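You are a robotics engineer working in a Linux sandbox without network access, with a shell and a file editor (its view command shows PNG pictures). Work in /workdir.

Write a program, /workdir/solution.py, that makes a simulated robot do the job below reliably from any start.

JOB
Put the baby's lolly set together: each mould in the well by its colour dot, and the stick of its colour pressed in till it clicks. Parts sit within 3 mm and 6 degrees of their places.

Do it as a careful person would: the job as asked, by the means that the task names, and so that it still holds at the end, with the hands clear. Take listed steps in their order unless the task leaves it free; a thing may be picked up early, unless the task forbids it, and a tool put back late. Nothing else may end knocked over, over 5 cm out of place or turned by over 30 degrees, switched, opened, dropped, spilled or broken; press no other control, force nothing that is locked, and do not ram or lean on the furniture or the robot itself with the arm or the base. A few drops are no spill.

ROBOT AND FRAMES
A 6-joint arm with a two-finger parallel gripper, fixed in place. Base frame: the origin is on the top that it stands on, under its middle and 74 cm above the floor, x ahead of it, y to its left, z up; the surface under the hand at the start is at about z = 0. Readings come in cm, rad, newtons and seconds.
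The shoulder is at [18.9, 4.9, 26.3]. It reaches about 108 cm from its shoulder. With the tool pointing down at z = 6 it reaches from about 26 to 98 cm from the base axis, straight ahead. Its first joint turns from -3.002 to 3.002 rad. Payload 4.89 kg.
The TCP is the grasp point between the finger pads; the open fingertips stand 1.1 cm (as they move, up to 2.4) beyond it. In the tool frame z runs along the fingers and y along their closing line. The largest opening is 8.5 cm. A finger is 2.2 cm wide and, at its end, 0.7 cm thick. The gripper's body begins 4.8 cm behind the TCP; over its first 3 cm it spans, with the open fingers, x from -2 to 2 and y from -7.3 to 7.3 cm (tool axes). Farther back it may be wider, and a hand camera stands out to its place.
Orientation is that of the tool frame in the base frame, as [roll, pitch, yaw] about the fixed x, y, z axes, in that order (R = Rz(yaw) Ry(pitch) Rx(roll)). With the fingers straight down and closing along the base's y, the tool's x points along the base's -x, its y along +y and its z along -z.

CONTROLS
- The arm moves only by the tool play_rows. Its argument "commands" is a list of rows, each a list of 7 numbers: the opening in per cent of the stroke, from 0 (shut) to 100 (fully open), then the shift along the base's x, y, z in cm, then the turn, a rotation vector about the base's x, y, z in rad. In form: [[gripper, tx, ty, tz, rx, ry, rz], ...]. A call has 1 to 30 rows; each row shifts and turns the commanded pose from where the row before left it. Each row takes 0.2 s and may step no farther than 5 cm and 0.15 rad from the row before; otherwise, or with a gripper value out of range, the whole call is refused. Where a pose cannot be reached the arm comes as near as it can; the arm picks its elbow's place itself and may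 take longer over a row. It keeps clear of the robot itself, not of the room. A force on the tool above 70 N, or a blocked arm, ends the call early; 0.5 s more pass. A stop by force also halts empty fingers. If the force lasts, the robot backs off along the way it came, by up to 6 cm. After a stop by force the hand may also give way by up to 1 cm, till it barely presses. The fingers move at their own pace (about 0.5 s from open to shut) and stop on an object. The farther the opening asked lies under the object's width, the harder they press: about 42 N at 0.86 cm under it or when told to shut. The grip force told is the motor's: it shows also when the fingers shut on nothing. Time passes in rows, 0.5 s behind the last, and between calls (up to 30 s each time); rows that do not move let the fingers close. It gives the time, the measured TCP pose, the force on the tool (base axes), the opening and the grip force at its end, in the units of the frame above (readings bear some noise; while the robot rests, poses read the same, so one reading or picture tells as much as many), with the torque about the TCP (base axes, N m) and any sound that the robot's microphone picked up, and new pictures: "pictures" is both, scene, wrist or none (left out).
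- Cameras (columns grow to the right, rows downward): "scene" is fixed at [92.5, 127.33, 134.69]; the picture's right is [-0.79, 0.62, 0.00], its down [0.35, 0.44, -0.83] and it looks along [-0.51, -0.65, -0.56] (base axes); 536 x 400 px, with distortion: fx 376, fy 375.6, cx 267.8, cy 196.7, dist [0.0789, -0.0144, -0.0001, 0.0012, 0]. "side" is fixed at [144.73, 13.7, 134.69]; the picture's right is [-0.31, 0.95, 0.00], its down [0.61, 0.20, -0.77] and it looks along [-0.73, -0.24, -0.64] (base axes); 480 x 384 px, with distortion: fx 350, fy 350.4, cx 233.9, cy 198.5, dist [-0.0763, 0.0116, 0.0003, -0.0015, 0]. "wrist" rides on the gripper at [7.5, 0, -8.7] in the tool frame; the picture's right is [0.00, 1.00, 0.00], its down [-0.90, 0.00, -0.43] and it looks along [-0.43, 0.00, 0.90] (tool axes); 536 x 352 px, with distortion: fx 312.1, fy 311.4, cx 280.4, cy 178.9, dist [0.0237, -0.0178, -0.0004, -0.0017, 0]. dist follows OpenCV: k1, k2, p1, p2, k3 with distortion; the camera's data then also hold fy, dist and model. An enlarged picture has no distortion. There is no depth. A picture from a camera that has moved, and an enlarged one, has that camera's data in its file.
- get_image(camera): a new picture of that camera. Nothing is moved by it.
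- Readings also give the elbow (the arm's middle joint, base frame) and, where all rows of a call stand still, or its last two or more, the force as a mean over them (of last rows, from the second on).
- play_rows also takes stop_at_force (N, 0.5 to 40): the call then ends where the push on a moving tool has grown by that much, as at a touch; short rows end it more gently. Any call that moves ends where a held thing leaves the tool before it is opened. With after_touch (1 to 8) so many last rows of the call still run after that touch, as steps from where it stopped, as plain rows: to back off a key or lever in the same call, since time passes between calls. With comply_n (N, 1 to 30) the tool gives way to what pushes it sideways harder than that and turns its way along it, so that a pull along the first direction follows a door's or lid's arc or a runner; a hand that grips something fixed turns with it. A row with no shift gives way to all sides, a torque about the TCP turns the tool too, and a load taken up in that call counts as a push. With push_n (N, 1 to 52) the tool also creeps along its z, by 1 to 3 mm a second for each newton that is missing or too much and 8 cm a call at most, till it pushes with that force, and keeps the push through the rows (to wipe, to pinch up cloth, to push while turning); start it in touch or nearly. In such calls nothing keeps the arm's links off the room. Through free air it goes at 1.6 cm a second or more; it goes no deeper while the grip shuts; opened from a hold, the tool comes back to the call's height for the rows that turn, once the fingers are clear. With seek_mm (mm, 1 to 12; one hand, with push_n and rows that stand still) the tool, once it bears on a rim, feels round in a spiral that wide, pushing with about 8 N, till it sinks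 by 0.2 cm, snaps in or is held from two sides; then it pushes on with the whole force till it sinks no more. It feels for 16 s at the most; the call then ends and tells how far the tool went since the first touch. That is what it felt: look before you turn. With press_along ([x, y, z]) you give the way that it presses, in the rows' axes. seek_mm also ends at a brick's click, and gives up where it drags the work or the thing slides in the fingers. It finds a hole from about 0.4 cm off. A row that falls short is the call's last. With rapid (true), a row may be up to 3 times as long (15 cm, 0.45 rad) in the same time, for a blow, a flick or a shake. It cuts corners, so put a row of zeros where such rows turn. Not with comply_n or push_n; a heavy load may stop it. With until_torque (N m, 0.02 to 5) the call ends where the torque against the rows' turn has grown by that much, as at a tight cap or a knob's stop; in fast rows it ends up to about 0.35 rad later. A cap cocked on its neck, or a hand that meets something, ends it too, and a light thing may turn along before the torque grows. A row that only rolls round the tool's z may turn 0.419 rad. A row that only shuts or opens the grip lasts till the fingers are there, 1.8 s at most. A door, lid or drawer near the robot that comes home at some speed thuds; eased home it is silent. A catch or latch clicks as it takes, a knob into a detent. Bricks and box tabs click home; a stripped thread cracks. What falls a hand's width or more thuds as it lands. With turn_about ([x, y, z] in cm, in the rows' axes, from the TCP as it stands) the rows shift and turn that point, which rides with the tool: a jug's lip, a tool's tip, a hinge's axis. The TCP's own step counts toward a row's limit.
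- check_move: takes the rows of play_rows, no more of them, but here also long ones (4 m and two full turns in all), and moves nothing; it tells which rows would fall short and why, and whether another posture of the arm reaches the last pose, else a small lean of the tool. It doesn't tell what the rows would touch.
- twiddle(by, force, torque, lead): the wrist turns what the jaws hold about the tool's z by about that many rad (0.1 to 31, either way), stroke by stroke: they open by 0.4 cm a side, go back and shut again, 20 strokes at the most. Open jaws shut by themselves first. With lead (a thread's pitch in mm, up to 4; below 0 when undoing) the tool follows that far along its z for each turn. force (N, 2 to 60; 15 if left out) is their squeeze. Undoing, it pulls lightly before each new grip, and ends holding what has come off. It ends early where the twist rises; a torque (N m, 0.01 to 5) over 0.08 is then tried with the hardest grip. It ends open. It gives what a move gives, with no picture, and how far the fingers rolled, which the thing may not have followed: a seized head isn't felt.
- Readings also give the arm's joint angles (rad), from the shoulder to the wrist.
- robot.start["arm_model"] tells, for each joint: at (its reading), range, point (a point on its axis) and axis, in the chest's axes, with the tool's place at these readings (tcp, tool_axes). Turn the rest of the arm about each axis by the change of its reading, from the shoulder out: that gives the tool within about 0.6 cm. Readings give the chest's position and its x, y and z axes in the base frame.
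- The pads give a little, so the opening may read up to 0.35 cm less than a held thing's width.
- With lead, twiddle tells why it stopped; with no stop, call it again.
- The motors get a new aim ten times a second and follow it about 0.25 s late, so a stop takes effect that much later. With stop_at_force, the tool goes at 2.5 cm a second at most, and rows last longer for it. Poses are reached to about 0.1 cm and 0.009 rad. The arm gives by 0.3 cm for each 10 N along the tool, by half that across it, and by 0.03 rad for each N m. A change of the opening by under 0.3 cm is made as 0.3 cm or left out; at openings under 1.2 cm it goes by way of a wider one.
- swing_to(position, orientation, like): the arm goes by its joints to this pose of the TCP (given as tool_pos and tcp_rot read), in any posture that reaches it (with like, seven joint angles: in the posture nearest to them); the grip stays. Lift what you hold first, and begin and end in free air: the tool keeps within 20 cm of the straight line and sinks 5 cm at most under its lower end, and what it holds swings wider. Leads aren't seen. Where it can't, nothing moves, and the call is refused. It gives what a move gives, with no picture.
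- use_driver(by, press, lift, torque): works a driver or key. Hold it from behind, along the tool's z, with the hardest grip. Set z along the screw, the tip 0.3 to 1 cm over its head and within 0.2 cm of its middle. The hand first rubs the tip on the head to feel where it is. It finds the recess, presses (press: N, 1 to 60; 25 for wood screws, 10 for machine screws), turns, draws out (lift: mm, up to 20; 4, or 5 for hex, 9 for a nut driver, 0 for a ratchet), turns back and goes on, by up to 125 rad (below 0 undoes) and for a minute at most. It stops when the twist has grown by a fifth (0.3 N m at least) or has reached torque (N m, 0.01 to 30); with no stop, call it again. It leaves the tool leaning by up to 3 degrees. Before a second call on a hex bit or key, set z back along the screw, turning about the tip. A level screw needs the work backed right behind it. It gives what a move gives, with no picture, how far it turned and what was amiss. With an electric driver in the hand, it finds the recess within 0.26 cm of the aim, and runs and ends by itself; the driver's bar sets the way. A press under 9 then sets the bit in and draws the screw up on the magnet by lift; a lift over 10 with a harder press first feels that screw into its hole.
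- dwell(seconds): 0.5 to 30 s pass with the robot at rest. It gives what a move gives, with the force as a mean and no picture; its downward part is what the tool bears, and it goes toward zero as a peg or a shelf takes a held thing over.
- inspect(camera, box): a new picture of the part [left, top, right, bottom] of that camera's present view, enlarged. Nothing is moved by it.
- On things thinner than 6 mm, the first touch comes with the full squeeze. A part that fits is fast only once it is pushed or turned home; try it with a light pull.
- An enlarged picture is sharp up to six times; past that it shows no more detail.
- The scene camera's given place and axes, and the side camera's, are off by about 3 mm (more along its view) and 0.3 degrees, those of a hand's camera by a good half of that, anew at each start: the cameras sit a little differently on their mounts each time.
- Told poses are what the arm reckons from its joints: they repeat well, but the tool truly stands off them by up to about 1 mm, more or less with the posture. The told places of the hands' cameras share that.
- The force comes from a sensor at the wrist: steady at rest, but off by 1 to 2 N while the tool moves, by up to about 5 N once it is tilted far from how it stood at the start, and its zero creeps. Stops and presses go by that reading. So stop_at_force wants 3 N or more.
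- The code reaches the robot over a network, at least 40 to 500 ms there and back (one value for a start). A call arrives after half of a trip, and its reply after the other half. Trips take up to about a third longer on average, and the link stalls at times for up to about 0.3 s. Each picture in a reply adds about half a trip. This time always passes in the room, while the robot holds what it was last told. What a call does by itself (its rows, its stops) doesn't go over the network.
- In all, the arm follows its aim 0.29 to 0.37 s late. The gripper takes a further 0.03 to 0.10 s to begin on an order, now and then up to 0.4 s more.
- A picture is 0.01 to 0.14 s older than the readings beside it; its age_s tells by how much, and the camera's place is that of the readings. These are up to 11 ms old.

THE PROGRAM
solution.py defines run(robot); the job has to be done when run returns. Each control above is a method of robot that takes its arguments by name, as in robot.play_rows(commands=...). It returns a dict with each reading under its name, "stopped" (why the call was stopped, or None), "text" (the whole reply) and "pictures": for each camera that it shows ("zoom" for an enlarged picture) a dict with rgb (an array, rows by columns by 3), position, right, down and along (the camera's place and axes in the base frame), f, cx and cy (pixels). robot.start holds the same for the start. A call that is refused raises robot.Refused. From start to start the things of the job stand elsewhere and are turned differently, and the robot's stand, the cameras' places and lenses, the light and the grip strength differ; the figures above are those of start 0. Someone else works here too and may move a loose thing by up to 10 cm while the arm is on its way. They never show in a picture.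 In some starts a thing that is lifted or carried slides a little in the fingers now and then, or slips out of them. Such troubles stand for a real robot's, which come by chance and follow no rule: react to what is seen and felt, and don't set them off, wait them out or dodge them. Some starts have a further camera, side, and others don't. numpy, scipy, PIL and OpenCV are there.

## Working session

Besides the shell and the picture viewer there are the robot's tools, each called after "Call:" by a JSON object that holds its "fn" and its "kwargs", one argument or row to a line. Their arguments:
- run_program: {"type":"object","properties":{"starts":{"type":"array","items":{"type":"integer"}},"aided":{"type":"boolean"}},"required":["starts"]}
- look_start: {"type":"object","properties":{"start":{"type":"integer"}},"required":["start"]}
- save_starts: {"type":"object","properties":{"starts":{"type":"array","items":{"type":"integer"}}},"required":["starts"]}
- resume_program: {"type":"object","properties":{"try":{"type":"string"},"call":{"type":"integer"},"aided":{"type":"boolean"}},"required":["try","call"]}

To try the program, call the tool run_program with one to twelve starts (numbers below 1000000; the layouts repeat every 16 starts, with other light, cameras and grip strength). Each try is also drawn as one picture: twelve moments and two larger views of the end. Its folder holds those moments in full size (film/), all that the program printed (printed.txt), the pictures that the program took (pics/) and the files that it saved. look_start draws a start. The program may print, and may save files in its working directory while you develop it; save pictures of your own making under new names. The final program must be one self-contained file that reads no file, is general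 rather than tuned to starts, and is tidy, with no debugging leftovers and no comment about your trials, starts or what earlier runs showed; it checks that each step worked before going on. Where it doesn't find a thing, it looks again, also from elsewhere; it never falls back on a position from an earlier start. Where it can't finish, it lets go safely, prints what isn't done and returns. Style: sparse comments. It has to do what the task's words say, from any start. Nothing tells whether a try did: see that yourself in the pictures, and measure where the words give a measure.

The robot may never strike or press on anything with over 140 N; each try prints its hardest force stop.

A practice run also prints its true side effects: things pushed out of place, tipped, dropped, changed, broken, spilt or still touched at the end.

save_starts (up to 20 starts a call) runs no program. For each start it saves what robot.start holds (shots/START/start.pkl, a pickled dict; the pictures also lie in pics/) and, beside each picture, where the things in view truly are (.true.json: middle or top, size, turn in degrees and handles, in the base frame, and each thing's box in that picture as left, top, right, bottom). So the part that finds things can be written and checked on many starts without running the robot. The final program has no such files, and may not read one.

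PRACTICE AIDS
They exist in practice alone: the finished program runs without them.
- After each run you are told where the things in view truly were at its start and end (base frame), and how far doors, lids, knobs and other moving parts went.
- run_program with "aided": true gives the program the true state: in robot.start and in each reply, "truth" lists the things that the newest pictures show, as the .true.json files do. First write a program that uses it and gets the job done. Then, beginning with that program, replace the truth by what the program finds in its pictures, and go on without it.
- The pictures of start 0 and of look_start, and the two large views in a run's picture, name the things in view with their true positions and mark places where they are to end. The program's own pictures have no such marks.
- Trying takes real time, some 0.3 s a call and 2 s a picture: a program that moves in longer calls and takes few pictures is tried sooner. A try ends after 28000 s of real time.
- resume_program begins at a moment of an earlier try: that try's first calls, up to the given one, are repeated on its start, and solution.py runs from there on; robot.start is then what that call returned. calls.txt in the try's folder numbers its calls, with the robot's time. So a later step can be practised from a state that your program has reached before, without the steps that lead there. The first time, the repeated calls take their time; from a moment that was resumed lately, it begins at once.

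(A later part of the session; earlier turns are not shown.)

```bash
cd /workdir; cat src/d_job.py; cat src/z_dev.py; cat dev/build.sh
```

```text
SAFE = 12.5
SURVEY_HEIGHT = 42
PAD = 1.15
HALF_TURN = pose([0, 0, 0], turn('z', np.pi))
SEATED = [3, 3, 0.02, 0.002, 0.002, 2]
LOOSE = [3, 3, 1, 0.3, 0.3, 1]
IN_HAND = [0.7, 0.1, 0.7, 0.015, 0.3, 0.015]
ENGAGED = 2.8
PRESS_LIMIT = 48

# hold: height of the pads' grip; widths: across the faces and across the edges; lean: the best slant of the hand
Kind = namedtuple('Kind', 'body seated depth hold widths squeeze lean')
KINDS = {'mould': Kind(MOULD, MOULD_TOP, MOULD_HEIGHT, -0.75, (2.7, 4.0), 0.3, 0.0),
         'stick': Kind(STICK, LOLLY, BLADE, 2.3, (1.2, 2.6), 0.9, 0.44)}
Grasp = namedtuple('Grasp', 'tool width opening')


class Part:
    def __init__(self, colour, name):
        self.colour, self.name, self.kind = colour, name, KINDS[name]
        self.pose = self.shape = self.perch = self.last_seen = None
        self.done = self.clicked = False

    def __str__(self):
        return f'{self.colour} {self.name}'

    @property
    def seated(self):
        return self.pose is not None and self.shape is self.kind.seated

    def lies(self, shape, frame):
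        self.shape, self.pose, self.last_seen = shape, frame, frame[:3, 3]
        if shape is STICK_TOP and abs(frame[2, 3] - RACK_TOP) < 0.6:
            self.perch = frame


def misfit(frame, place):
    """How far a part is shifted and turned from a place; half a turn makes no difference."""
    gaps = [difference(place @ flip, frame) for flip in (np.eye(4), HALF_TURN)]
    return np.linalg.norm(gaps[0][:3]), min(np.linalg.norm(gap[3:]) for gap in gaps)


def viewpoint(point, bearing, lean, distance):
    """The tool pose from which the camera sees a point a little above the fingers."""
    axes = attitude(bearing, lean)
    sight = axes @ [-np.sin(CAMERA_TILT - 0.15), 0, np.cos(CAMERA_TILT - 0.15)]
    return pose(point - distance * sight - axes @ CAMERA, axes)


def plausible(tool):
    return np.linalg.norm(wrist_of(tool)) > 24 and 0.1 < winding(tool)[1] < 2 * np.pi - 0.1


class Job:
    def __init__(self, robot):
        self.robot = robot
        self.arm = Arm(robot)
        self.mount = np.zeros(6)
        self.stand = self.slots = None
        self.leaflet = []
        self.parts = [Part(colour, name) for colour in COLOURS for name in KINDS]
        self.held = self.grip = self.origin = None

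    # What is known

    def place(self, part):
        return self.stand @ pose([self.slots[part.colour] * PITCH, -DOT_OFFSET, SEAT - STAND_TOP])

    def twin(self, part):
        return next(other for other in self.parts if other.colour == part.colour and other is not part)

    def lookalikes(self, part):
        twin = self.twin(part)
        things = [(DOT, self.stand @ pose([self.slots[part.colour] * PITCH, 0, 0]))]
        if part.seated or twin.seated:
            things.append((WELL, self.place(part)))
        if twin.pose is not None and not (part.seated and twin.seated):
            things.append((twin.shape, twin.pose))
        return things

    def obstacles(self, part):
        things = [(TABLE, np.eye(4)), (STAND, self.stand)]
        things += [(RACK, other.perch) for other in self.parts if other.perch is not None]
        things += [(other.shape, other.pose) for other in self.parts if other is not part and other.pose is not None]
        return [solid for thing in things for solid in solids(*thing)]

    def outline(self):
        load = [carry(self.grip, piece) for piece in self.held.kind.body] if self.held else []
        return hand_shape(max(self.arm.opening, self.arm.width)) + load

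    # Moving

    def raised(self, tool, level):
        return shifted(tool, UP * max(0, level - carry(tool, np.vstack(self.outline()))[:, 2].min()))

    def route(self, start, goal, level, *pace):
        up, over = self.raised(start, level), self.raised(goal, level)
        return line(start, up, *pace) + sweep(up, over, *pace) + line(over, goal, *pace)

    def way(self, goal):
        """A path above the parts and clear of the leaflet, or None."""
        start, outline = self.arm.aim, self.outline()
        if not plausible(goal):
            return None
        wanted = min(3.0, clearance(outline, [start, goal], self.leaflet) - 0.3)
        for level in (SAFE, SAFE + 6, SAFE + 12, LEAFLET_HEIGHT + 4):
            path = self.route(start, goal, level)
            if clearance(outline, path, self.leaflet) >= wanted and self.arm.reaches(self.route(start, goal, level, 12, 0.45)):
                return path
        return None

    def travel(self, *goals):
        """Go to the first of these poses that has a way to it."""
        for goal in goals:
            path = clearance(self.outline(), [goal], self.leaflet) > 0.5 and self.way(goal)
            if path:
                self.must(self.arm.follow(path))
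                self.arm.settle()
                return goal
        raise Trouble('no way to there')

    def must(self, arrived):
        self.feel()
        if not arrived:
            raise Trouble('the arm was stopped')

    def feel(self):
        if self.held and self.arm.width < self.arm.opening + 0.1:
            part, self.held = self.held, None
            part.last_seen = self.arm.tool[:3, 3]
            raise Trouble(f'the {part} slipped out')

    def let_go(self):
        self.arm.grip(min(STROKE, self.arm.width + 0.7))
        self.held = None

    def withdraw(self):
        if not self.held:
            self.arm.slide(backed(self.arm.aim, min(5, max(0, SAFE - self.arm.aim[2, 3]))), 1.5)
        self.arm.slide(self.raised(self.arm.aim, SAFE), 1.5)

    # Looking

    def look(self):
        picture = self.robot.get_image(camera='wrist')['pictures']['wrist']
        return View(picture, self.arm.tool, self.arm.width, self.mount)

    def look_from(self, goal):
        """A list with the view from a pose, or an empty one if the hand cannot go there."""
        path = clearance(self.outline(), [goal], self.leaflet) > 3 and self.way(goal)
        if not path:
            return []
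        self.must(self.arm.follow(path))
        self.arm.settle()
        return [self.look()]

    def overviews(self, azimuths, radius):
        views = []
        for azimuth in np.radians(azimuths):
            place = np.r_[FIRST_AXIS + radius * np.array([np.cos(azimuth), np.sin(azimuth)]), SURVEY_HEIGHT]
            views += self.look_from(pose(place, attitude(azimuth + np.pi / 2, -CAMERA_TILT)))
        return views

    def survey(self):
        self.must(self.arm.slide(shifted(self.arm.aim, UP * max(0, SURVEY_HEIGHT - self.arm.aim[2, 3]))))
        self.arm.opening = 1.5
        views = []
        for azimuths, radius in (((-80, -60, -40, -20, 0, 20), 53), ((40, 60), 53), ((30, 0, -30, -60, -95), 42)):
            views += self.overviews(azimuths, radius)
            found = find_stand(views)
            if found:
                self.stand, self.slots = found
                for colour in COLOURS:
                    self.sort_out(views, colour)
                if all(part.pose is not None for part in self.parts):
                    break
        if self.stand is None:
            raise Trouble('the stand is not in sight')
        leaflet = find_leaflet(views)
        if leaflet.score > 60:
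            self.leaflet = solids(LEAFLET, leaflet.pose)
        self.parts.sort(key=lambda part: -self.slots[part.colour])
        return views

    def sort_out(self, views, colour):
        """Tell the mould and the stick of a colour apart: each spot goes to the shape that fits it better."""
        finds = [(find, part) for part in self.parts if part.colour == colour
                 for find in find_parts(views, colour, RESTS[part.name][:1]) if find.score > 0.66]
        taken = {}
        for find, part in sorted(finds, key=lambda pair: -pair[0].score):
            if part not in taken and all(misfit(find.pose, other)[0] > 3.5 for other in taken.values()):
                taken[part] = find.pose
                part.lies(find.shape, find.pose)

    def calibrate(self, views):
        front = heading(self.stand[:, 1])
        for bearing, lean, distance in ((0, -0.44, 34), (1.3, -0.3, 30), (0, 0.35, 26), (-1.2, -0.2, 30), (0, -0.2, 21)):
            views = views + self.look_from(viewpoint(self.stand[:3, 3], front + bearing, lean, distance))
        self.mount, error = calibrate(views, self.stand, self.slots)
        views[-1].remount(self.mount)
        if error > 0.05 or not self.track_stand(views[-1]):
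            raise Trouble('the views of the stand disagree')

    def set_stand(self, frame):
        for part in self.parts:
            if part.seated:
                part.pose = frame @ np.linalg.inv(self.stand) @ part.pose
        self.stand = frame

    def track_stand(self, view):
        spots = stand_dots(view, self.stand, self.slots, 0.8)
        if len({colour for colour, _ in spots}) < 3:
            return False
        frame, error = row_frame(spots, self.slots)
        if error < 0.12:
            self.set_stand(frame)
        return error < 0.12

    def see_stand(self, part):
        for _ in range(3):
            middle = carry(self.stand, [np.clip(self.slots[part.colour], -1, 1) * PITCH, 0, 0])
            front = heading(self.stand[:, 1])
            self.travel(*(self.raised(viewpoint(middle, front + bearing, lean, 23), SAFE)
                          for bearing, lean in ((0, -0.1), (0, -0.4), (0.8, -0.3), (-0.8, -0.3), (np.pi, -0.2))))
            if self.track_stand(self.look()):
                return
            self.seek_stand()
        raise Trouble('the dots are not in sight')

    def seek_stand(self):
        views, azimuth = [], np.degrees(heading(self.stand[:2, 3] - FIRST_AXIS))
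        for offset in (-15, -30, 0, -45, 15):
            views += self.overviews([azimuth + offset], 53)
            found = find_stand(views)
            if found and found[1] == self.slots:
                return self.set_stand(found[0])

    def remeasure(self, part, view):
        """Fit a resting part anew; how far it is from where it was thought to be."""
        known = self.lookalikes(part)
        result = measure([view], part.colour, part.shape, part.pose, SEATED if part.seated else ON_LEVEL, known)
        if result.score < 0.85:
            loose = measure([view], part.colour, part.shape, part.pose, LOOSE, known)
            result = loose if loose.score > result.score + 0.08 else result
        if result.score < 0.7:
            part.pose = None
            raise Trouble(f'the {part} is not where it was')
        shift, angle = misfit(result.pose, part.pose)
        part.lies(part.shape, result.pose)
        return shift + 2 * angle

    def seek(self, part):
        known = self.lookalikes(part)
        twin = self.twin(part)

        def found(views):
            finds = [find for find in find_parts(views, part.colour, RESTS[part.name], known) if find.score > 0.75
                     and not (twin.pose is not None and misfit(find.pose, twin.pose)[0] < 3.5)]
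            if finds:
                part.lies(finds[0].shape, finds[0].pose)
            return bool(finds)

        self.arm.opening = 1.5
        if part.last_seen is not None:
            spot, views = part.last_seen * [1, 1, 0], []
            for side in (2.2, 3.3, 4.4):
                views += self.look_from(viewpoint(spot, heading(spot[:2] - FIRST_AXIS) + side, -0.3, 40))
            if found(views):
                return
        if not found(self.overviews((-85, -65, -45, -25, -5, 15, 35), 53)):
            raise Trouble(f'the {part} is not in sight')

    def check_grip(self, view):
        """Fit the held part anew; how far it has slid in the fingers."""
        part, before = self.held, view.tool @ self.grip
        pivot, best = view.tool @ pose([0, 0, PAD]), Fit(before, 0)
        for along, angle in ((0, 0), (0, 0.3), (0, -0.3), (0.8, 0)):
            start = pivot @ pose([0, 0, along], turn('y', angle)) @ np.linalg.inv(pivot) @ before
            result = measure([view], part.colour, part.kind.body, start, IN_HAND, self.lookalikes(part), view.tool[:3, :3])
            best = result if result.score > best.score + 0.03 else best
            if best.score > 0.92:
                break
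        shift, angle = misfit(best.pose, before)
        if best.score < 0.8 or (shift < 0.15 and angle < 0.035):
            return 0
        self.grip = np.linalg.inv(view.tool) @ best.pose
        return shift + part.kind.depth * angle

    # Handling

    def deliveries(self, part, grip, width):
        """The ways round in which the hand has room to bring a part home, the handier first."""
        hand, obstacles, options = hand_shape(width + 0.7), self.obstacles(part), []
        for flip in (np.eye(4), HALF_TURN):
            tool = self.place(part) @ flip @ np.linalg.inv(grip)
            poses = [tool, shifted(tool, 4 * UP), shifted(tool, 10 * UP), backed(tool, 7)]
            if plausible(tool) and clearance(hand, poses, obstacles) > 0.05 and clearance(hand, poses, self.leaflet) > 1.5:
                options.append((-tool[:3, 0] @ self.stand[:3, 1], flip, poses))
        for _, flip, poses in sorted(options, key=lambda option: option[0]):
            if self.arm.reaches(self.route(self.arm.aim, poses[2], SAFE, 12, 0.45) + poses[1::-1]):
                yield flip

    def choose_grasp(self, part):
        kind, options = part.kind, []
        for quarter, lean in itertools.product(range(4), np.radians((-55, -45, -35, -25, -12, 0, 12, 25, 32, 40, 48, 55))):
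            tool = part.pose @ backed(pose(UP * kind.hold, attitude(quarter * np.pi / 2, lean)), PAD)
            slant, edgewise = np.arccos(-tool[2, 2]), quarter % 2 == 0
            if slant < 1.05 and abs(tool[2, 1]) < 0.4 and plausible(tool):
                # The camera sees a held stick's blade only where the hand leans its way.
                cost = abs(lean - kind.lean) + 0.6 * (lean < kind.lean - 0.05 and kind.lean > 0) + 0.7 * edgewise
                room = clearance(hand_shape(4), [tool, backed(tool, 10)], self.leaflet, 5)
                if room > 1:
                    cost += max(0, slant - 0.7) + 0.15 * (5 - room) + 0.05 * abs(winding(tool)[1] - np.pi)
                    options.append((cost, tool, kind.widths[int(edgewise)]))
        obstacles = self.obstacles(part)
        for _, tool, width in sorted(options, key=lambda option: option[0]):
            poses = [backed(tool, back) for back in (10, 7, 4.5, 2, 0)] + [shifted(tool, UP * z) for z in (4, 8, 12)]
            opening = next((width + gap for gap in (1.6, 1.2, 0.9)
                            if clearance(hand_shape(width + gap), poses, obstacles) > 0.1), None)
            grasp = Grasp(np.linalg.inv(part.pose) @ tool, width, opening)
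            inward = np.r_[-0.15 * wrist_of(tool) / np.linalg.norm(wrist_of(tool)), 0]
            poses = [shifted(frame, inward) for frame in poses]
            if (opening and self.arm.reaches(self.route(self.arm.aim, poses[0], SAFE, 12, 0.45) + poses[2::2])
                    and next(self.deliveries(part, np.linalg.inv(grasp.tool), width), None) is not None):
                return grasp
        raise Trouble(f'there is no room to grasp the {part}')

    def pick(self, part):
        arm = self.arm
        if part.pose is None:
            self.seek(part)
        for _ in range(3):
            grasp = self.choose_grasp(part)
            arm.opening = grasp.opening
            self.travel(backed(part.pose @ grasp.tool, 10))
            if self.remeasure(part, self.look()) < 1.2:
                break
        for back, allowed in ((4.5, 0.8), (0, 0.6)):
            self.must(arm.slide(backed(part.pose @ grasp.tool, back), 0.5, stop_at_force=5))
            arm.settle()
            if self.remeasure(part, self.look()) > allowed:
                raise Trouble(f'the {part} has moved')
        self.must(arm.slide(part.pose @ grasp.tool))
        arm.grip(grasp.width - part.kind.squeeze)
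        if abs(arm.width - grasp.width) > 0.25:
            self.let_go()
            raise Trouble(f'the fingers missed the {part}')
        self.held, self.grip, self.origin, part.pose = part, np.linalg.inv(grasp.tool), part.pose, None

    def set_down(self, shape, frame):
        part = self.held
        self.let_go()
        part.lies(shape, frame)
        self.must(self.arm.slide(backed(self.arm.aim, 7), 1.5))

    def put_back(self):
        goal = self.origin @ np.linalg.inv(self.grip)
        self.travel(self.raised(goal, SAFE))
        self.arm.slide(goal, 0.4, stop_at_force=4)
        self.feel()
        self.set_down(self.held.shape, self.arm.tool @ self.grip)

    def deliver(self, part):
        arm = self.arm
        self.must(arm.slide(self.raised(arm.aim, SAFE), 1.5))
        self.see_stand(part)
        flip = next(self.deliveries(part, self.grip, arm.width), None)
        if flip is None:
            raise Trouble(f'there is no room to bring the {part} home')

        def above(height):
            return shifted(self.place(part) @ flip @ np.linalg.inv(self.grip), UP * height)

        for _ in range(3):
            self.travel(above(SAFE + part.kind.depth - SEAT))
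            view = self.look()
            self.track_stand(view)
            if self.check_grip(view) < 0.8:
                break
        if part.name == 'mould':
            self.seat(above)
        else:
            self.must(arm.slide(above(BLADE + 1), 0.5, stop_at_force=4))
            self.must(arm.slide(above(ENGAGED), 0.4, stop_at_force=4))
            self.press(ENGAGED)

    def seat(self, above):
        arm = self.arm
        self.must(arm.slide(above(4.2), 0.5, stop_at_force=4))
        view = self.look()
        self.track_stand(view)
        self.check_grip(view)
        self.must(arm.slide(above(3.8), 0.4, stop_at_force=4))
        arm.slide(above(-0.6), 0.25, stop_at_force=4)
        self.feel()
        if arm.tool[2, 3] > above(0.5)[2, 3]:
            raise Trouble('the mould did not go into its well')
        self.set_down(MOULD_TOP, self.place(self.held))

    def press(self, height):
        """Push the held stick down, step by step, till it clicks. Drawing it back would lift the mould."""
        arm, part = self.arm, self.held
        rest, push, arm.heard = arm.force[2], 0, ''
        while not arm.heard and height > -2.5 and push < PRESS_LIMIT:
            step = 0.45 if height > 0.7 and push < 12 else 0.2
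            height -= step
            self.must(arm.slide(shifted(arm.aim, -step * UP), 0.15))
            push = arm.force[2] - rest
        self.must(arm.slide(shifted(arm.aim, UP * max(0, arm.tool[2, 3] - arm.aim[2, 3]))))
        self.set_down(LOLLY, self.place(part))
        part.clicked = 'snap' in arm.heard or 'click' in arm.heard
        if not part.clicked:
            raise Trouble('the stick did not click')

    def inspect(self, part, view):
        self.remeasure(part, view)
        shift, angle = misfit(part.pose, self.place(part))
        part.done = shift < 0.3 and angle < 0.1
        if not part.done:
            raise Trouble(f'the {part} is not in its place')

    def fit_in(self, part):
        for _ in range(4):
            try:
                started = part.seated and part.name == 'stick'
                if not self.held:
                    self.pick(part)
                if started:
                    self.press(0.7)
                else:
                    self.deliver(part)
                return self.inspect(part, self.look())
            except Trouble as trouble:
                print(f'{part}: {trouble}')
                self.withdraw()
                if part.clicked:
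                    break
        if self.held:
            self.put_back()

    def work(self):
        self.calibrate(self.survey())
        for part in self.parts:
            if part.name == 'mould' or self.twin(part).done:
                self.fit_in(part)


def run(robot):
    job = Job(robot)
    try:
        job.work()
    except (Trouble, robot.Refused) as trouble:
        print(f'Stopped: {trouble}')
    job.withdraw()
    left = [str(part) for part in job.parts if not part.done]
    print('Not done: ' + ', '.join(left) if left else 'The lolly set is put together.')


# ---- development tracer (never part of the final file)
import pickle as _pk, sys as _sys, time as _time, traceback as _tb
_log=open('trace.txt','w'); _S={'n':0,'truth':{},'job':None,'t':0,'calls':0}
def _p(*a):
    print('%6.1f'%_S['t'],*a,file=_log); _log.flush()
_print=print
def print(*a,**k):
    if 'file' in k: return _print(*a,**k)
    _print('%.0f s (call %d):'%(_S['t'],_S['calls']),*a); _p('!!!!',*a)
def _f(x,n=2): return '['+' '.join('%.*f'%(n,v) for v in np.ravel(x))+']'
def _caller():
    f=_sys._getframe(2); out=[]
    while f and len(out)<2:
        if f.f_code.co_name not in('follow','slide','grip','reaches','must','look','_look','look_from','<genexpr>','_measure','measure') : out.append(f.f_code.co_name)
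        f=f.f_back
    return '<'.join(out)
class _Proxy:
    def __init__(s,r): s.r=r; s.start=r.start; s.Refused=r.Refused
    def __getattr__(s,name):
        def call(**k):
            rep=getattr(s.r,name)(**k); _S['calls']+=1; _S['rep']=rep
            for t in rep.get('truth') or []:
                o=_S['truth'].get(t['name']); j=_S['job']
                if o and np.linalg.norm(np.subtract(o['centre'],t['centre']))>.25 and not (j.held and t['name']==j.held.colour+' lolly '+j.held.name):
                    _p('   MOVED',t['name'],o['centre'],o.get('yaw'),o.get('tilt'),'->',t['centre'],t.get('yaw'),t.get('tilt'))
                _S['truth'][t['name']]=t
            if name=='check_move':
                if 'every row is in reach' not in rep['text']: _p('#%d'%_S['calls'],'check',_caller(),len(k['commands']),rep['text'][:200].replace('\n',' | '))
            elif 'tool_pos' in rep:
                _S['t']=rep['time']
                extra=[l for l in rep['text'].split('\n') if l.split(':')[0] not in('time','tool_pos','tcp_rot','contact_force','moment','grip_width','grasp_force','joint angles','elbow','chest position','chest axes','mean force') and not l.startswith('joints allow')]
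                _p('#%d'%_S['calls'],_caller(),len(k.get('commands',[])),_f(rep['tool_pos']),'F',_f(rep['contact_force'],1),'M',_f(rep['moment']),'w',rep['grip_width'],rep['grasp_force'],'j7',rep['joint angles'][6],' | '.join(extra)[:260])
            return rep
        return call
_look0=Job.look
def _look(self):
    v=_look0(self); _S['n']+=1; r=dict(_S['rep']); r['arm']={k:x for k,x in self.arm.state.items() if k not in('pictures','truth')}
    r['mount']=self.mount; r['stand']=self.stand; r['grip']=self.grip if self.held else None; r['held']=str(self.held)
    _pk.dump(r,open('v%03d.pkl'%_S['n'],'wb')); _p('#%d'%_S['calls'],'LOOK v%03d'%_S['n'],_caller(),'drift',_f(difference(self.arm.aim,self.arm.tool)[:3]),'bearing %.0f slant %.0f'%(np.degrees(heading(v.tool[:,1])+np.pi/2),np.degrees(np.arccos(-v.tool[2,2]))))
    if self.held:
        t=next((t for t in r.get('truth') or [] if t['name']==self.held.colour+' lolly '+self.held.name),None)
        if t:
            q=carry(np.linalg.inv(v.tool),t['centre']); key=(str(self.held),id(self.origin))
            if _S.get('key')!=key: _S['key']=key; _S['rel']=carry(self.grip,[0,0,-3.1 if self.held.name=='mould' else -.5])
            if np.linalg.norm(q-_S['rel'])>.33: _p('   SLID',self.held,_f(_S['rel']),'->',_f(q),'true tilt',t['tilt'],'thought %.0f'%np.degrees(tilt(v.tool@self.grip)))
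            _S['rel']=q
    return v
Job.look=_look
def _desc(colour,name,T):
    c=carry(T,[0,0,-3.1 if name=='mould' else -.5]); t=_S['truth'].get(colour+' lolly '+name)
    s='%s yaw %.1f tilt %.1f'%(_f(c),np.degrees(heading(T[:,0])),np.degrees(tilt(T)))
    if t: s+=' | err %s yaw %.1f true tilt %s'%(_f(c-t['centre']),(np.degrees(heading(T[:,0]))-t['yaw']+90)%180-90,t['tilt'])
    return s
_measure0=measure
def measure(views,colour,shape,start,slack,*a,**k):
    r=_measure0(views,colour,shape,start,slack,*a,**k); who=_caller()
    if not who.startswith('find_parts'):
        name='mould' if shape is MOULD or shape is MOULD_TOP else 'stick'
        _p('     fit',who,colour,name,'score %.2f'%r.score,_desc(colour,name,r.pose),'moved',_f(misfit(r.pose,start),3))
        if who.startswith('check_grip'): _p('         prior',_desc(colour,name,start),'slide',_f(np.kron(np.eye(2),views[0].tool[:3,:3].T)@difference(start,r.pose),3))
    return r
_fp0=find_parts
def find_parts(views,colour,rests,*a,**k):
    F=_fp0(views,colour,rests,*a,**k); name='mould' if rests[0].shape is MOULD else 'stick'
    for f in F[:2 if len(rests)==1 else 4]: _p('     find',colour,name,'%.2f'%f.score,_desc(colour,name,f.pose))
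    return F
_ts0=Job.track_stand
def _ts(self,view):
    old=self.stand; ok=_ts0(self,view); _p('     stand',ok,len(stand_dots(view,self.stand,self.slots,.8)),_f(carry(self.stand,[0,-3.1,0])),'%.2f'%np.degrees(heading(self.stand[:,0])),'shift',_f(difference(old,self.stand)[[0,1,5]],3),'mount',_f(self.mount[:3])); return ok
Job.track_stand=_ts
_init0=Job.__init__
def _init(self,robot): _S['job']=self; _init0(self,robot)
Job.__init__=_init
_run0=run
def run(robot):
    try: _run0(_Proxy(robot))
    except Exception: _p(_tb.format_exc()); raise
    _p('cpu %.1f'%_time.process_time())
#!/bin/bash
cd /workdir; if [ "$1" = final ]; then cat src/[a-y]_*.py > solution.py; else cat src/[a-z]_*.py > solution.py; fi; (cd /tmp; python3 -c "import sys; sys.dont_write_bytecode=True; sys.path.insert(0,'/workdir'); import solution"); wc -l solution.py
```

```bash
cd /workdir; ls runs | tail -40; ls dev; cat dev/off.py dev/ev.py dev/t4.py dev/e5.py dev/e2.py; ls runs/014_start25 | head -20
```

```text
002_start9
003_start0
004_start0
005_start0
006_start0
007_start0
009_start0
009_start1
009_start10
009_start11
009_start15
009_start19
009_start4
009_start9
010_start0
011_start0
012_start1
012_start2
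012_start3
012_start4
012_start5
012_start9
013_start1
014_start10
014_start11
014_start12
014_start13
014_start14
014_start15
014_start17
014_start25
014_start5
014_start6
014_start7
014_start8
build.sh
colstat.py
e1.py
e2.py
e3.py
e4.py
e5.py
e6.py
e7.py
ev.py
geo.py
lib0.py
lib1.py
mont.py
off.py
p_survey.py
seg.py
shapefit.py
t1.py
t2.py
t3.py
t4.py
t5.py
import sys,pickle,glob,time; sys.path.insert(0,'/workdir/src')
for _f in sorted(glob.glob('/workdir/src/[a-y]_*.py')): exec(compile(open(_f).read(),_f,'exec'))
np.set_printoptions(precision=2,suppress=True,linewidth=200)
def toolpose(a): return pose(a['tool_pos'],Rotation.from_euler('xyz',a['tcp_rot']).as_matrix())
def loadv(f,mount=np.zeros(6)):
    r=pickle.load(open(f,'rb')); p=r['pictures']; p=p.get('zoom') or p['wrist']
    v=View(p,toolpose(r['arm']),r['arm']['grip_width'],mount); v.truth={t['name']:t for t in r.get('truth',[])}; return v
PAL={'red':(255,0,0),'yellow':(255,255,0),'green':(0,255,0),'blue':(0,120,255),'purple':(255,0,255)}
def show(v,shapes=(),k=1.5,cols=None):
    im=cv2.resize(v.rgb,None,fx=k,fy=k)
    cs,_=cv2.findContours(v.fingers,cv2.RETR_EXTERNAL,cv2.CHAIN_APPROX_SIMPLE); cv2.drawContours(im,[np.int32(c*k) for c in cs],-1,(255,128,0),1)
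    for shape,T in shapes:
        for q in shape: cv2.polylines(im,[cv2.convexHull(np.int32(((v.project(carry(T,q))+.5)*k-.5)*8))],True,(255,255,255),1,cv2.LINE_AA,3)
    for c in cols or []:
        for shape,T in shapes[:1]:
            m=Sighting(v,c,getattr(v,'known',())).marks(shape,T,.2)
            for q,w in zip(m.pixels,m.weights): cv2.circle(im,tuple(int(x) for x in (q+.5)*k),2,(0,255,255) if w>0 else (255,0,255),-1)
    return im
def sheet(ims,cols,out='/tmp/a.png'):
    H=max(i.shape[0] for i in ims);W=max(i.shape[1] for i in ims)
    m=np.zeros((H*((len(ims)+cols-1)//cols),W*cols,3),np.uint8)
    for j,i in enumerate(ims): m[j//cols*H:j//cols*H+i.shape[0],j%cols*W:j%cols*W+i.shape[1]]=i
    cv2.imwrite(out,m[...,::-1])
def loadj(f):
    r=pickle.load(open(f,'rb')); v=loadv(f,r['mount']); v.stand=r['stand']; v.grip=r['grip']; v.held=r['held']; return v
def tpose(t):
    return pose(np.array(t['centre'])+[0,0,3.1 if 'mould' in t['name'] else .5],turn('z',np.radians(t['yaw'])))
def crop(v,shapes,P,h=70,k=4,cols=None):
    im=show(v,shapes,k,cols); u,w=(v.project(P)*k).astype(int); im=cv2.copyMakeBorder(im,*[h*k]*4,cv2.BORDER_CONSTANT)
    return im[max(0,w):w+2*h*k,max(0,u):u+2*h*k]
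exec(open('/workdir/dev/off.py').read())
import re,os
def cases(runs):
    for D in runs:
        look=None; seen=set()
        for l in open(D+'/trace.txt'):
            m=re.search(r'LOOK v(\d+)',l)
            if m: look=int(m.group(1))
            m=re.search(r'fit (\w+)<(\w+) (\w+) (\w+) score ([\d.]+)',l)
            if m and (look,m.group(3),m.group(4)) not in seen:
                seen.add((look,m.group(3),m.group(4))); yield D,look,m.group(1),m.group(2),m.group(3),m.group(4),float(m.group(5))
ORDER={'red':2,'yellow':1,'green':0,'blue':-1,'purple':-2}
def known_for(v,c,name,seated):
    k=[(DOT,v.stand@pose([ORDER[c]*PITCH,0,0]))]; place=v.stand@pose([ORDER[c]*PITCH,-DOT_OFFSET,SEAT-STAND_TOP])
    if seated or name=='stick': k.append((WELL,place))
    if name=='stick' and not seated: k.append((MOULD_TOP,place))
    return k
RUNS=sorted(glob.glob('/workdir/runs/01[12]_start*'))
exec(open('/workdir/dev/off.py').read())
D=sys.argv[1]; ims=[]
for n in sys.argv[2:]:
    v=loadj(f'{D}/v{int(n):03d}.pkl'); c,k=v.held.split()
    T=v.tool@v.grip
    ims.append(crop(v,[(KINDS[k].body,T)],carry(T,[0,0,-1]),h=75,k=4,cols=[c]))
sheet(ims,3)
exec(open('/workdir/dev/ev.py').read())
rng=np.random.default_rng(0); R={}; bad=[]
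for D,n,what,who,c,name,old in cases(RUNS):
    if what!='check_grip': continue
    v=loadj(f'{D}/v{n:03d}.pkl'); t=v.truth.get(f'{c} lolly {name}')
    if not t or t['tilt']>1: continue
    T=tpose(t); k=known_for(v,c,name,False); A=v.tool[:3,:3]
    for P in (0,.3,1):
      for rep in range(1 if P==0 else 3):
        G=pose(carry(T,[0,0,KINDS[name].hold]),A)
        S=G@pose(rng.uniform(-.7,.7,3)*[1,0,1]*P,turn('y',rng.uniform(-.3,.3)*P))@np.linalg.inv(G)@T
        r=measure([v],c,KINDS[name].body,S,IN_HAND,k,A); e=misfit(r.pose,T)
        R.setdefault((name,P),[]).append((r.score,e[0],np.degrees(e[1])))
        if r.score<.8 or e[0]>.4 or e[1]>.08: bad.append('%s:%d:%s %s P%.1f score %.2f old %.2f err %s %.1f'%(D[14:],n,c,name,P,r.score,old,difference(T,r.pose)[:3]@A,np.degrees(e[1])))
for k,x in sorted(R.items()):
    x=np.array(x); print(k,len(x),'score min/5/50',np.percentile(x[:,0],[0,5,50]),'err 50/95/max',np.percentile(x[:,1],[50,95,100]),'ang',np.percentile(x[:,2],[50,95,100]))
print(len(bad)); print('\n'.join(bad[:30]))
exec(open('/workdir/dev/ev.py').read())
ims=[]
for a in sys.argv[1:]:
    r,n,c,name=a.split(':'); v=loadj(f'/workdir/runs/{r}/v{int(n):03d}.pkl'); T=tpose(v.truth[f'{c} lolly {name}']); seated=abs(T[2,3]-7)<.2
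    shape=KINDS[name].seated if seated else (MOULD if name=='mould' else STICK_TOP); v.known=known_for(v,c,name,seated)
    q=measure([v],c,shape,T,SEATED if seated else ON_LEVEL,v.known); print(a,q.score,difference(T,q.pose))
    ims.append(crop(v,[(shape,q.pose)],carry(T,[0,0,-1.5]),h=60,k=4,cols=[c]))
sheet(ims,3)
calls.txt
film
film.png
pics
printed.txt
solution.py
trace.txt
v001.pkl
v002.pkl
v003.pkl
v004.pkl
v005.pkl
v006.pkl
v007.pkl
v008.pkl
v009.pkl
v010.pkl
v011.pkl
v012.pkl
v013.pkl
```

View /workdir/start0/pics/000_scene.png

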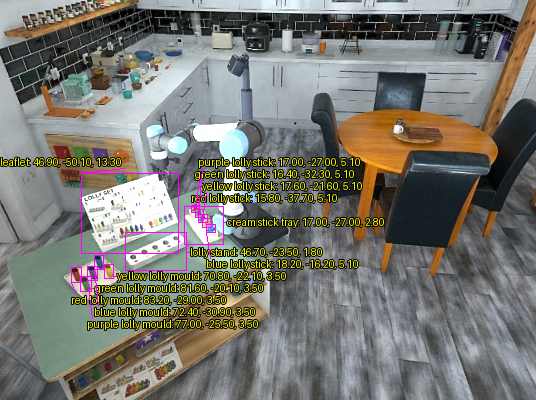

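```bash
cd /workdir; grep -n -A4 "LOOK v029\|LOOK v030\|LOOK v031\|LOOK v028" runs/014_start25/trace.txt | cut -c1-230 | head -60; python3 dev/t4.py runs/014_start25 28 29 30
```

```text
125: 131.3 #109 LOOK v028 see_stand<deliver drift [-0.02 -0.03 -0.03] bearing 135 slant 6
126- 131.3      stand True 5 [44.70 6.39 3.60] 45.09 shift [0.004 -0.011 0.000] mount [0.09 -0.05 -0.00]
127- 132.8 #112 travel<deliver 3 [49.31 9.93 19.08] F [-0.7 0.6 -0.1] M [-0.09 -0.10 0.01] w 2.65 18.0 j7 0.703 
128: 132.8 #113 LOOK v029 deliver<fit_in drift [-0.04 0.00 -0.01] bearing 135 slant 0
129- 132.8      stand True 5 [44.69 6.41 3.60] 45.10 shift [-0.009 0.024 0.000] mount [0.09 -0.05 -0.00]
130- 132.8      fit check_grip<deliver yellow mould score 0.77 [49.51 9.90 15.56] yaw 44.7 tilt 1.7 | err [0.21 0.00 -0.04] yaw -1.3 true tilt 1 moved [0.135 0.030]
131- 132.8          prior [49.31 9.93 15.58] yaw 45.1 tilt 0.0 | err [0.01 0.03 -0.02] yaw -0.9 true tilt 1 slide [-0.076 0.111 0.017 -0.005 -0.029 0.007]
132- 132.8      fit check_grip<deliver yellow mould score 0.84 [49.76 9.66 15.15] yaw 44.9 tilt 5.1 | err [0.46 -0.24 -0.45] yaw -1.1 true tilt 1 moved [0.704 0.211]
--
139: 134.3 #116 LOOK v030 deliver<fit_in drift [0.03 0.04 0.03] bearing 135 slant 5
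140- 134.3      stand True 5 [44.68 6.39 3.60] 45.07 shift [-0.011 -0.020 -0.001] mount [0.09 -0.05 -0.00]
141- 134.3      fit check_grip<deliver yellow mould score 0.78 [49.72 9.63 15.11] yaw 44.4 tilt 6.2 | err [0.82 -0.67 -0.99] yaw -1.6 true tilt 5 moved [1.004 0.107]
142- 134.3          prior [49.39 10.02 15.65] yaw 44.9 tilt 0.2 | err [0.49 -0.28 -0.45] yaw -1.1 true tilt 5 slide [-0.780 -0.088 0.626 -0.012 0.106 0.009]
143- 134.3      fit check_grip<deliver yellow mould score 0.80 [49.65 9.71 15.26] yaw 44.8 tilt 3.9 | err [0.75 -0.59 -0.84] yaw -1.2 true tilt 5 moved [0.555 0.233]
--
150: 138.4 #118 LOOK v031 seat<deliver drift [0.03 0.04 0.02] bearing 135 slant 5
151- 138.4      stand True 4 [44.72 6.41 3.60] 45.11 shift [0.042 0.016 0.001] mount [0.09 -0.05 -0.00]
152- 138.4      fit check_grip<seat yellow mould score 0.69 [49.05 10.27 8.56] yaw 44.7 tilt 6.3 | err [0.15 0.07 0.06] yaw -1.3 true tilt 5 moved [0.883 0.111]
153- 138.4          prior [49.37 9.98 8.12] yaw 44.9 tilt 0.2 | err [0.47 -0.22 -0.38] yaw -1.1 true tilt 5 slide [0.736 0.004 -0.487 0.008 -0.110 0.004]
154- 138.4      fit check_grip<seat yellow mould score 0.74 [49.38 10.01 8.14] yaw 44.7 tilt 2.4 | err [0.48 -0.19 -0.36] yaw -1.3 true tilt 5 moved [0.257 0.261]
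```

View /tmp/a.png

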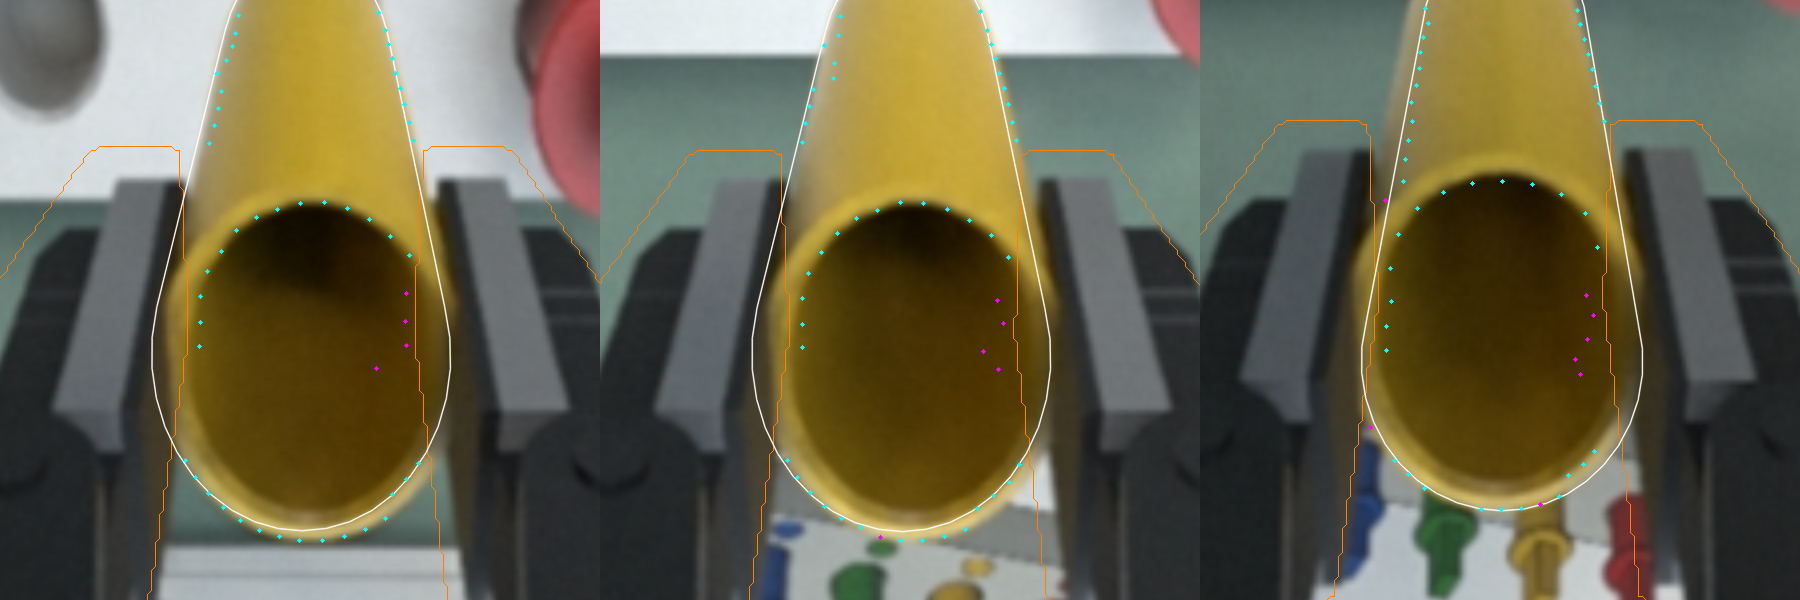

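```bash
cd /workdir; grep -h "MOVED\|SLID" runs/014_start*/trace.txt | cut -c1-200 | head -50; grep -n "MOVED" runs/014_start17/trace.txt | head -3
```

```text
 103.5    SLID red stick [1.18 0.00 3.69] -> [1.21 -0.06 4.14] true tilt 28 thought 31
 193.9    SLID yellow stick [1.18 0.00 3.69] -> [1.18 0.05 4.04] true tilt 30 thought 31
 248.1    SLID green mould [-0.11 -0.01 3.62] -> [-0.07 -0.04 3.26] true tilt 0 thought 0
 452.2    SLID purple stick [1.18 0.00 3.69] -> [1.16 0.04 4.08] true tilt 29 thought 31
 149.6    SLID yellow mould [0.00 0.00 3.50] -> [-0.20 0.06 3.91] true tilt 5 thought 6
 139.0    MOVED lolly stand [41.8, 9.1, 1.8] -130.0 0 -> [42.0, 9.3, 1.8] -129.0 0
 418.0    SLID blue stick [1.18 -0.00 3.69] -> [1.23 0.03 4.06] true tilt 31 thought 31
  96.0    SLID red stick [1.18 0.00 3.69] -> [1.16 -0.00 4.03] true tilt 28 thought 31
 145.2    SLID yellow mould [0.02 0.06 3.58] -> [-0.01 -0.02 3.21] true tilt 0 thought 0
 222.3    SLID green mould [-0.15 0.01 3.30] -> [-0.11 -0.05 2.79] true tilt 1 thought 0
  90.3    SLID red stick [1.18 0.00 3.69] -> [1.19 -0.04 4.03] true tilt 28 thought 31
 228.6    SLID green stick [1.18 0.00 3.69] -> [1.26 0.01 4.13] true tilt 28 thought 31
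  66.9    SLID red mould [0.00 -0.00 3.50] -> [-0.23 0.04 3.24] true tilt 4 thought 6
103: 139.0    MOVED lolly stand [41.8, 9.1, 1.8] -130.0 0 -> [42.0, 9.3, 1.8] -129.0 0
```

```bash
cd /workdir; awk 'NR>=62 && NR<=112' runs/014_start17/trace.txt | cut -c1-220
```

```text
  80.3      stand True 4 [41.86 9.16 3.60] 50.37 shift [0.043 0.016 -0.000] mount [0.06 0.10 0.31]
  80.3      fit check_grip<deliver red mould score 1.00 [49.92 17.58 15.58] yaw 50.4 tilt 0.5 | err [-0.08 0.08 0.08] yaw -0.6 true tilt 1 moved [0.052 0.011]
  80.3          prior [49.91 17.57 15.60] yaw 50.6 tilt 0.1 | err [-0.09 0.07 0.10] yaw -0.4 true tilt 1 slide [0.011 0.046 0.020 0.009 -0.006 0.003]
  85.0 #54 seat<deliver 16 [49.88 17.58 11.62] F [0.0 -0.2 0.0] M [0.04 -0.02 0.00] w 2.62 20.7 j7 0.782 
  85.0 #55 LOOK v017 seat<deliver drift [0.00 -0.00 0.02] bearing 141 slant 0
  85.0      stand True 3 [41.83 9.15 3.60] 50.37 shift [-0.029 -0.013 -0.000] mount [0.06 0.10 0.31]
  85.0      fit check_grip<seat red mould score 1.00 [49.90 17.57 8.06] yaw 50.5 tilt 0.5 | err [-0.00 0.07 0.06] yaw -0.5 true tilt 1 moved [0.068 0.008]
  85.0          prior [49.87 17.58 8.12] yaw 50.6 tilt 0.1 | err [-0.03 0.08 0.12] yaw -0.4 true tilt 1 slide [-0.016 0.031 0.059 0.007 -0.003 0.002]
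  87.0 #56 seat<deliver 2 [49.90 17.58 11.32] F [0.3 0.0 0.1] M [0.01 0.04 0.01] w 2.62 20.1 j7 0.782 
  91.5 #57 seat<deliver 18 [49.90 17.56 7.57] F [0.4 0.3 0.6] M [-0.03 0.01 0.00] w 2.62 19.7 j7 0.782 stopped in row 17: the force on the tool changed by as much as was asked; the commanded pose now lies on the row's li
  93.3 #58 let_go<set_down 3 [49.90 17.56 7.56] F [-0.2 0.1 0.2] M [-0.01 -0.04 0.01] w 3.36 0.0 j7 0.791 
  95.3 #59 set_down<seat 5 [49.82 17.60 14.58] F [0.4 -0.2 -0.3] M [0.02 0.04 -0.03] w 3.36 0.0 j7 0.791 
  95.3 #60 LOOK v018 fit_in<work drift [-0.09 0.05 0.01] bearing 140 slant 0
  95.3      fit remeasure<inspect red mould score 1.00 [49.93 17.53 3.91] yaw 49.9 tilt 0.0 | err [0.03 0.03 0.01] yaw -1.1 true tilt 0 moved [0.089 0.008]
 102.0 #64 travel<pick 20 [30.67 -28.86 18.23] F [0.0 -0.9 -1.4] M [0.19 -0.02 0.05] w 2.75 0.1 j7 -2.313 
 102.0 #65 LOOK v019 pick<fit_in drift [-0.09 -0.04 -0.02] bearing 226 slant 25
 102.0      fit remeasure<pick red stick score 1.00 [33.84 -25.58 5.25] yaw -42.2 tilt 0.0 | err [-0.16 -0.08 0.15] yaw -0.2 true tilt 0 moved [0.291 0.021]
 105.8 #66 pick<fit_in 11 [32.22 -27.35 13.20] F [0.0 -1.7 -1.3] M [0.28 -0.06 0.07] w 2.75 0.1 j7 -2.286 
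 105.8 #67 LOOK v020 pick<fit_in drift [-0.01 -0.00 0.02] bearing 228 slant 25
 105.8      fit remeasure<pick red stick score 1.00 [33.90 -25.53 5.16] yaw -42.4 tilt 0.0 | err [-0.10 -0.03 0.06] yaw -0.4 true tilt 0 moved [0.122 0.004]
 109.4 #68 pick<fit_in 10 [33.55 -25.92 9.00] F [-0.1 -1.2 -1.2] M [0.21 -0.05 0.05] w 2.75 0.1 j7 -2.244 
 109.4 #69 LOOK v021 pick<fit_in drift [-0.01 -0.03 0.00] bearing 228 slant 25
 109.4      fit remeasure<pick red stick score 1.00 [33.93 -25.49 5.11] yaw -42.1 tilt 0.0 | err [-0.07 0.01 0.01] yaw -0.1 true tilt 0 moved [0.067 0.006]
 111.1 #70 pick<fit_in 1 [33.54 -25.81 9.01] F [-0.6 -1.1 -0.7] M [0.18 -0.09 0.03] w 2.75 0.0 j7 -2.243 
 113.1 #71 pick<fit_in 3 [33.67 -25.82 8.98] F [-0.3 -0.8 -0.8] M [0.16 -0.09 0.01] w 1.22 30.3 j7 -2.241 
 115.7 #72 deliver<fit_in 8 [33.62 -25.82 20.41] F [0.1 -1.0 -1.4] M [0.20 -0.03 0.05] w 1.22 30.6 j7 -2.241 
 120.2 #74 travel<see_stand 16 [44.77 14.26 19.75] F [-0.4 -0.5 0.0] M [0.08 -0.07 0.00] w 1.22 30.6 j7 0.675 
 120.2 #75 LOOK v022 see_stand<deliver drift [-0.03 0.03 0.00] bearing 140 slant 6
 120.2      stand True 5 [41.82 9.16 3.60] 50.39 shift [-0.016 0.017 0.000] mount [0.06 0.10 0.31]
 124.0 #78 travel<deliver 7 [49.46 17.90 20.45] F [1.5 -0.6 -1.4] M [0.03 0.11 -0.03] w 1.22 30.9 j7 0.934 
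 124.0 #79 LOOK v023 deliver<fit_in drift [0.00 -0.00 0.01] bearing 140 slant 25
 124.0      stand False 0 [41.82 9.16 3.60] 50.39 shift [0.000 0.000 0.000] mount [0.06 0.10 0.31]
 124.0      fit check_grip<deliver red stick score 1.00 [49.85 17.62 16.54] yaw -129.8 tilt 0.4 | err [0.05 0.02 0.04] yaw 0.2 true tilt 0 moved [0.074 0.007]
 124.0          prior [49.83 17.59 16.61] yaw -129.8 tilt 0.0 | err [0.03 -0.01 0.11] yaw 0.2 true tilt 0 slide [0.037 0.036 0.053 -0.003 -0.007 0.001]
 127.6 #80 deliver<fit_in 10 [49.48 17.90 15.94] F [1.3 -0.2 -1.0] M [0.01 0.09 -0.05] w 1.22 30.2 j7 0.934 
 130.2 #81 deliver<fit_in 8 [49.42 17.91 13.09] F [1.0 0.6 -0.5] M [-0.07 0.10 -0.06] w 1.22 30.5 j7 0.934 
 132.0 #82 press<deliver 4 [49.46 17.92 12.71] F [1.5 0.4 -0.7] M [-0.08 0.16 -0.08] w 1.22 30.3 j7 0.934 
 133.7 #83 press<deliver 4 [49.43 17.91 12.25] F [1.3 0.0 -0.9] M [-0.01 0.11 -0.05] w 1.22 30.7 j7 0.934 
 135.5 #84 press<deliver 4 [49.47 17.93 11.79] F [1.4 0.2 -1.1] M [-0.06 0.11 -0.06] w 1.22 30.5 j7 0.934 
 137.2 #85 press<deliver 4 [49.47 17.93 11.30] F [1.7 0.2 -1.2] M [-0.06 0.14 -0.06] w 1.22 30.2 j7 0.934 
 139.0 #86 press<deliver 4 [49.49 17.93 10.87] F [1.3 0.0 -0.5] M [0.00 0.12 -0.06] w 1.22 30.9 j7 0.934 
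 139.0    MOVED lolly stand [41.8, 9.1, 1.8] -130.0 0 -> [42.0, 9.3, 1.8] -129.0 0
 140.3 #87 press<deliver 2 [49.50 17.96 10.78] F [1.7 0.3 1.8] M [-0.05 0.07 -0.07] w 1.22 31.0 j7 0.935 
 141.7 #88 press<deliver 2 [49.51 17.91 10.64] F [1.3 1.2 3.8] M [-0.02 0.04 -0.06] w 1.22 30.8 j7 0.934 
 143.1 #89 press<deliver 2 [49.44 17.95 10.49] F [2.2 0.5 3.6] M [-0.10 0.00 -0.07] w 1.22 30.9 j7 0.935 heard: snap
 144.2 #90 press<deliver 1 [49.44 17.95 10.50] F [1.7 0.2 0.0] M [-0.05 0.07 -0.06] w 1.22 30.0 j7 0.935 
 145.8 #91 let_go<set_down 3 [49.43 17.95 10.49] F [1.4 0.3 -1.3] M [-0.07 0.08 -0.06] w 1.89 0.1 j7 0.925 
 147.7 #92 set_down<press 5 [47.20 19.84 16.81] F [1.5 0.1 -1.4] M [-0.04 0.11 -0.10] w 1.89 0.1 j7 0.988 
 147.7 #93 LOOK v024 fit_in<work drift [0.02 0.05 -0.02] bearing 141 slant 25
 147.7      fit remeasure<inspect red stick score 1.00 [49.96 17.69 6.51] yaw 50.4 tilt 0.0 | err [0.06 -0.01 -0.09] yaw 0.4 true tilt 1 moved [0.167 0.000]
 152.1 #97 travel<pick 7 [61.45 26.74 16.79] F [-0.1 -0.2 -0.1] M [0.04 -0.03 0.01] w 4.29 0.0 j7 1.25 
```

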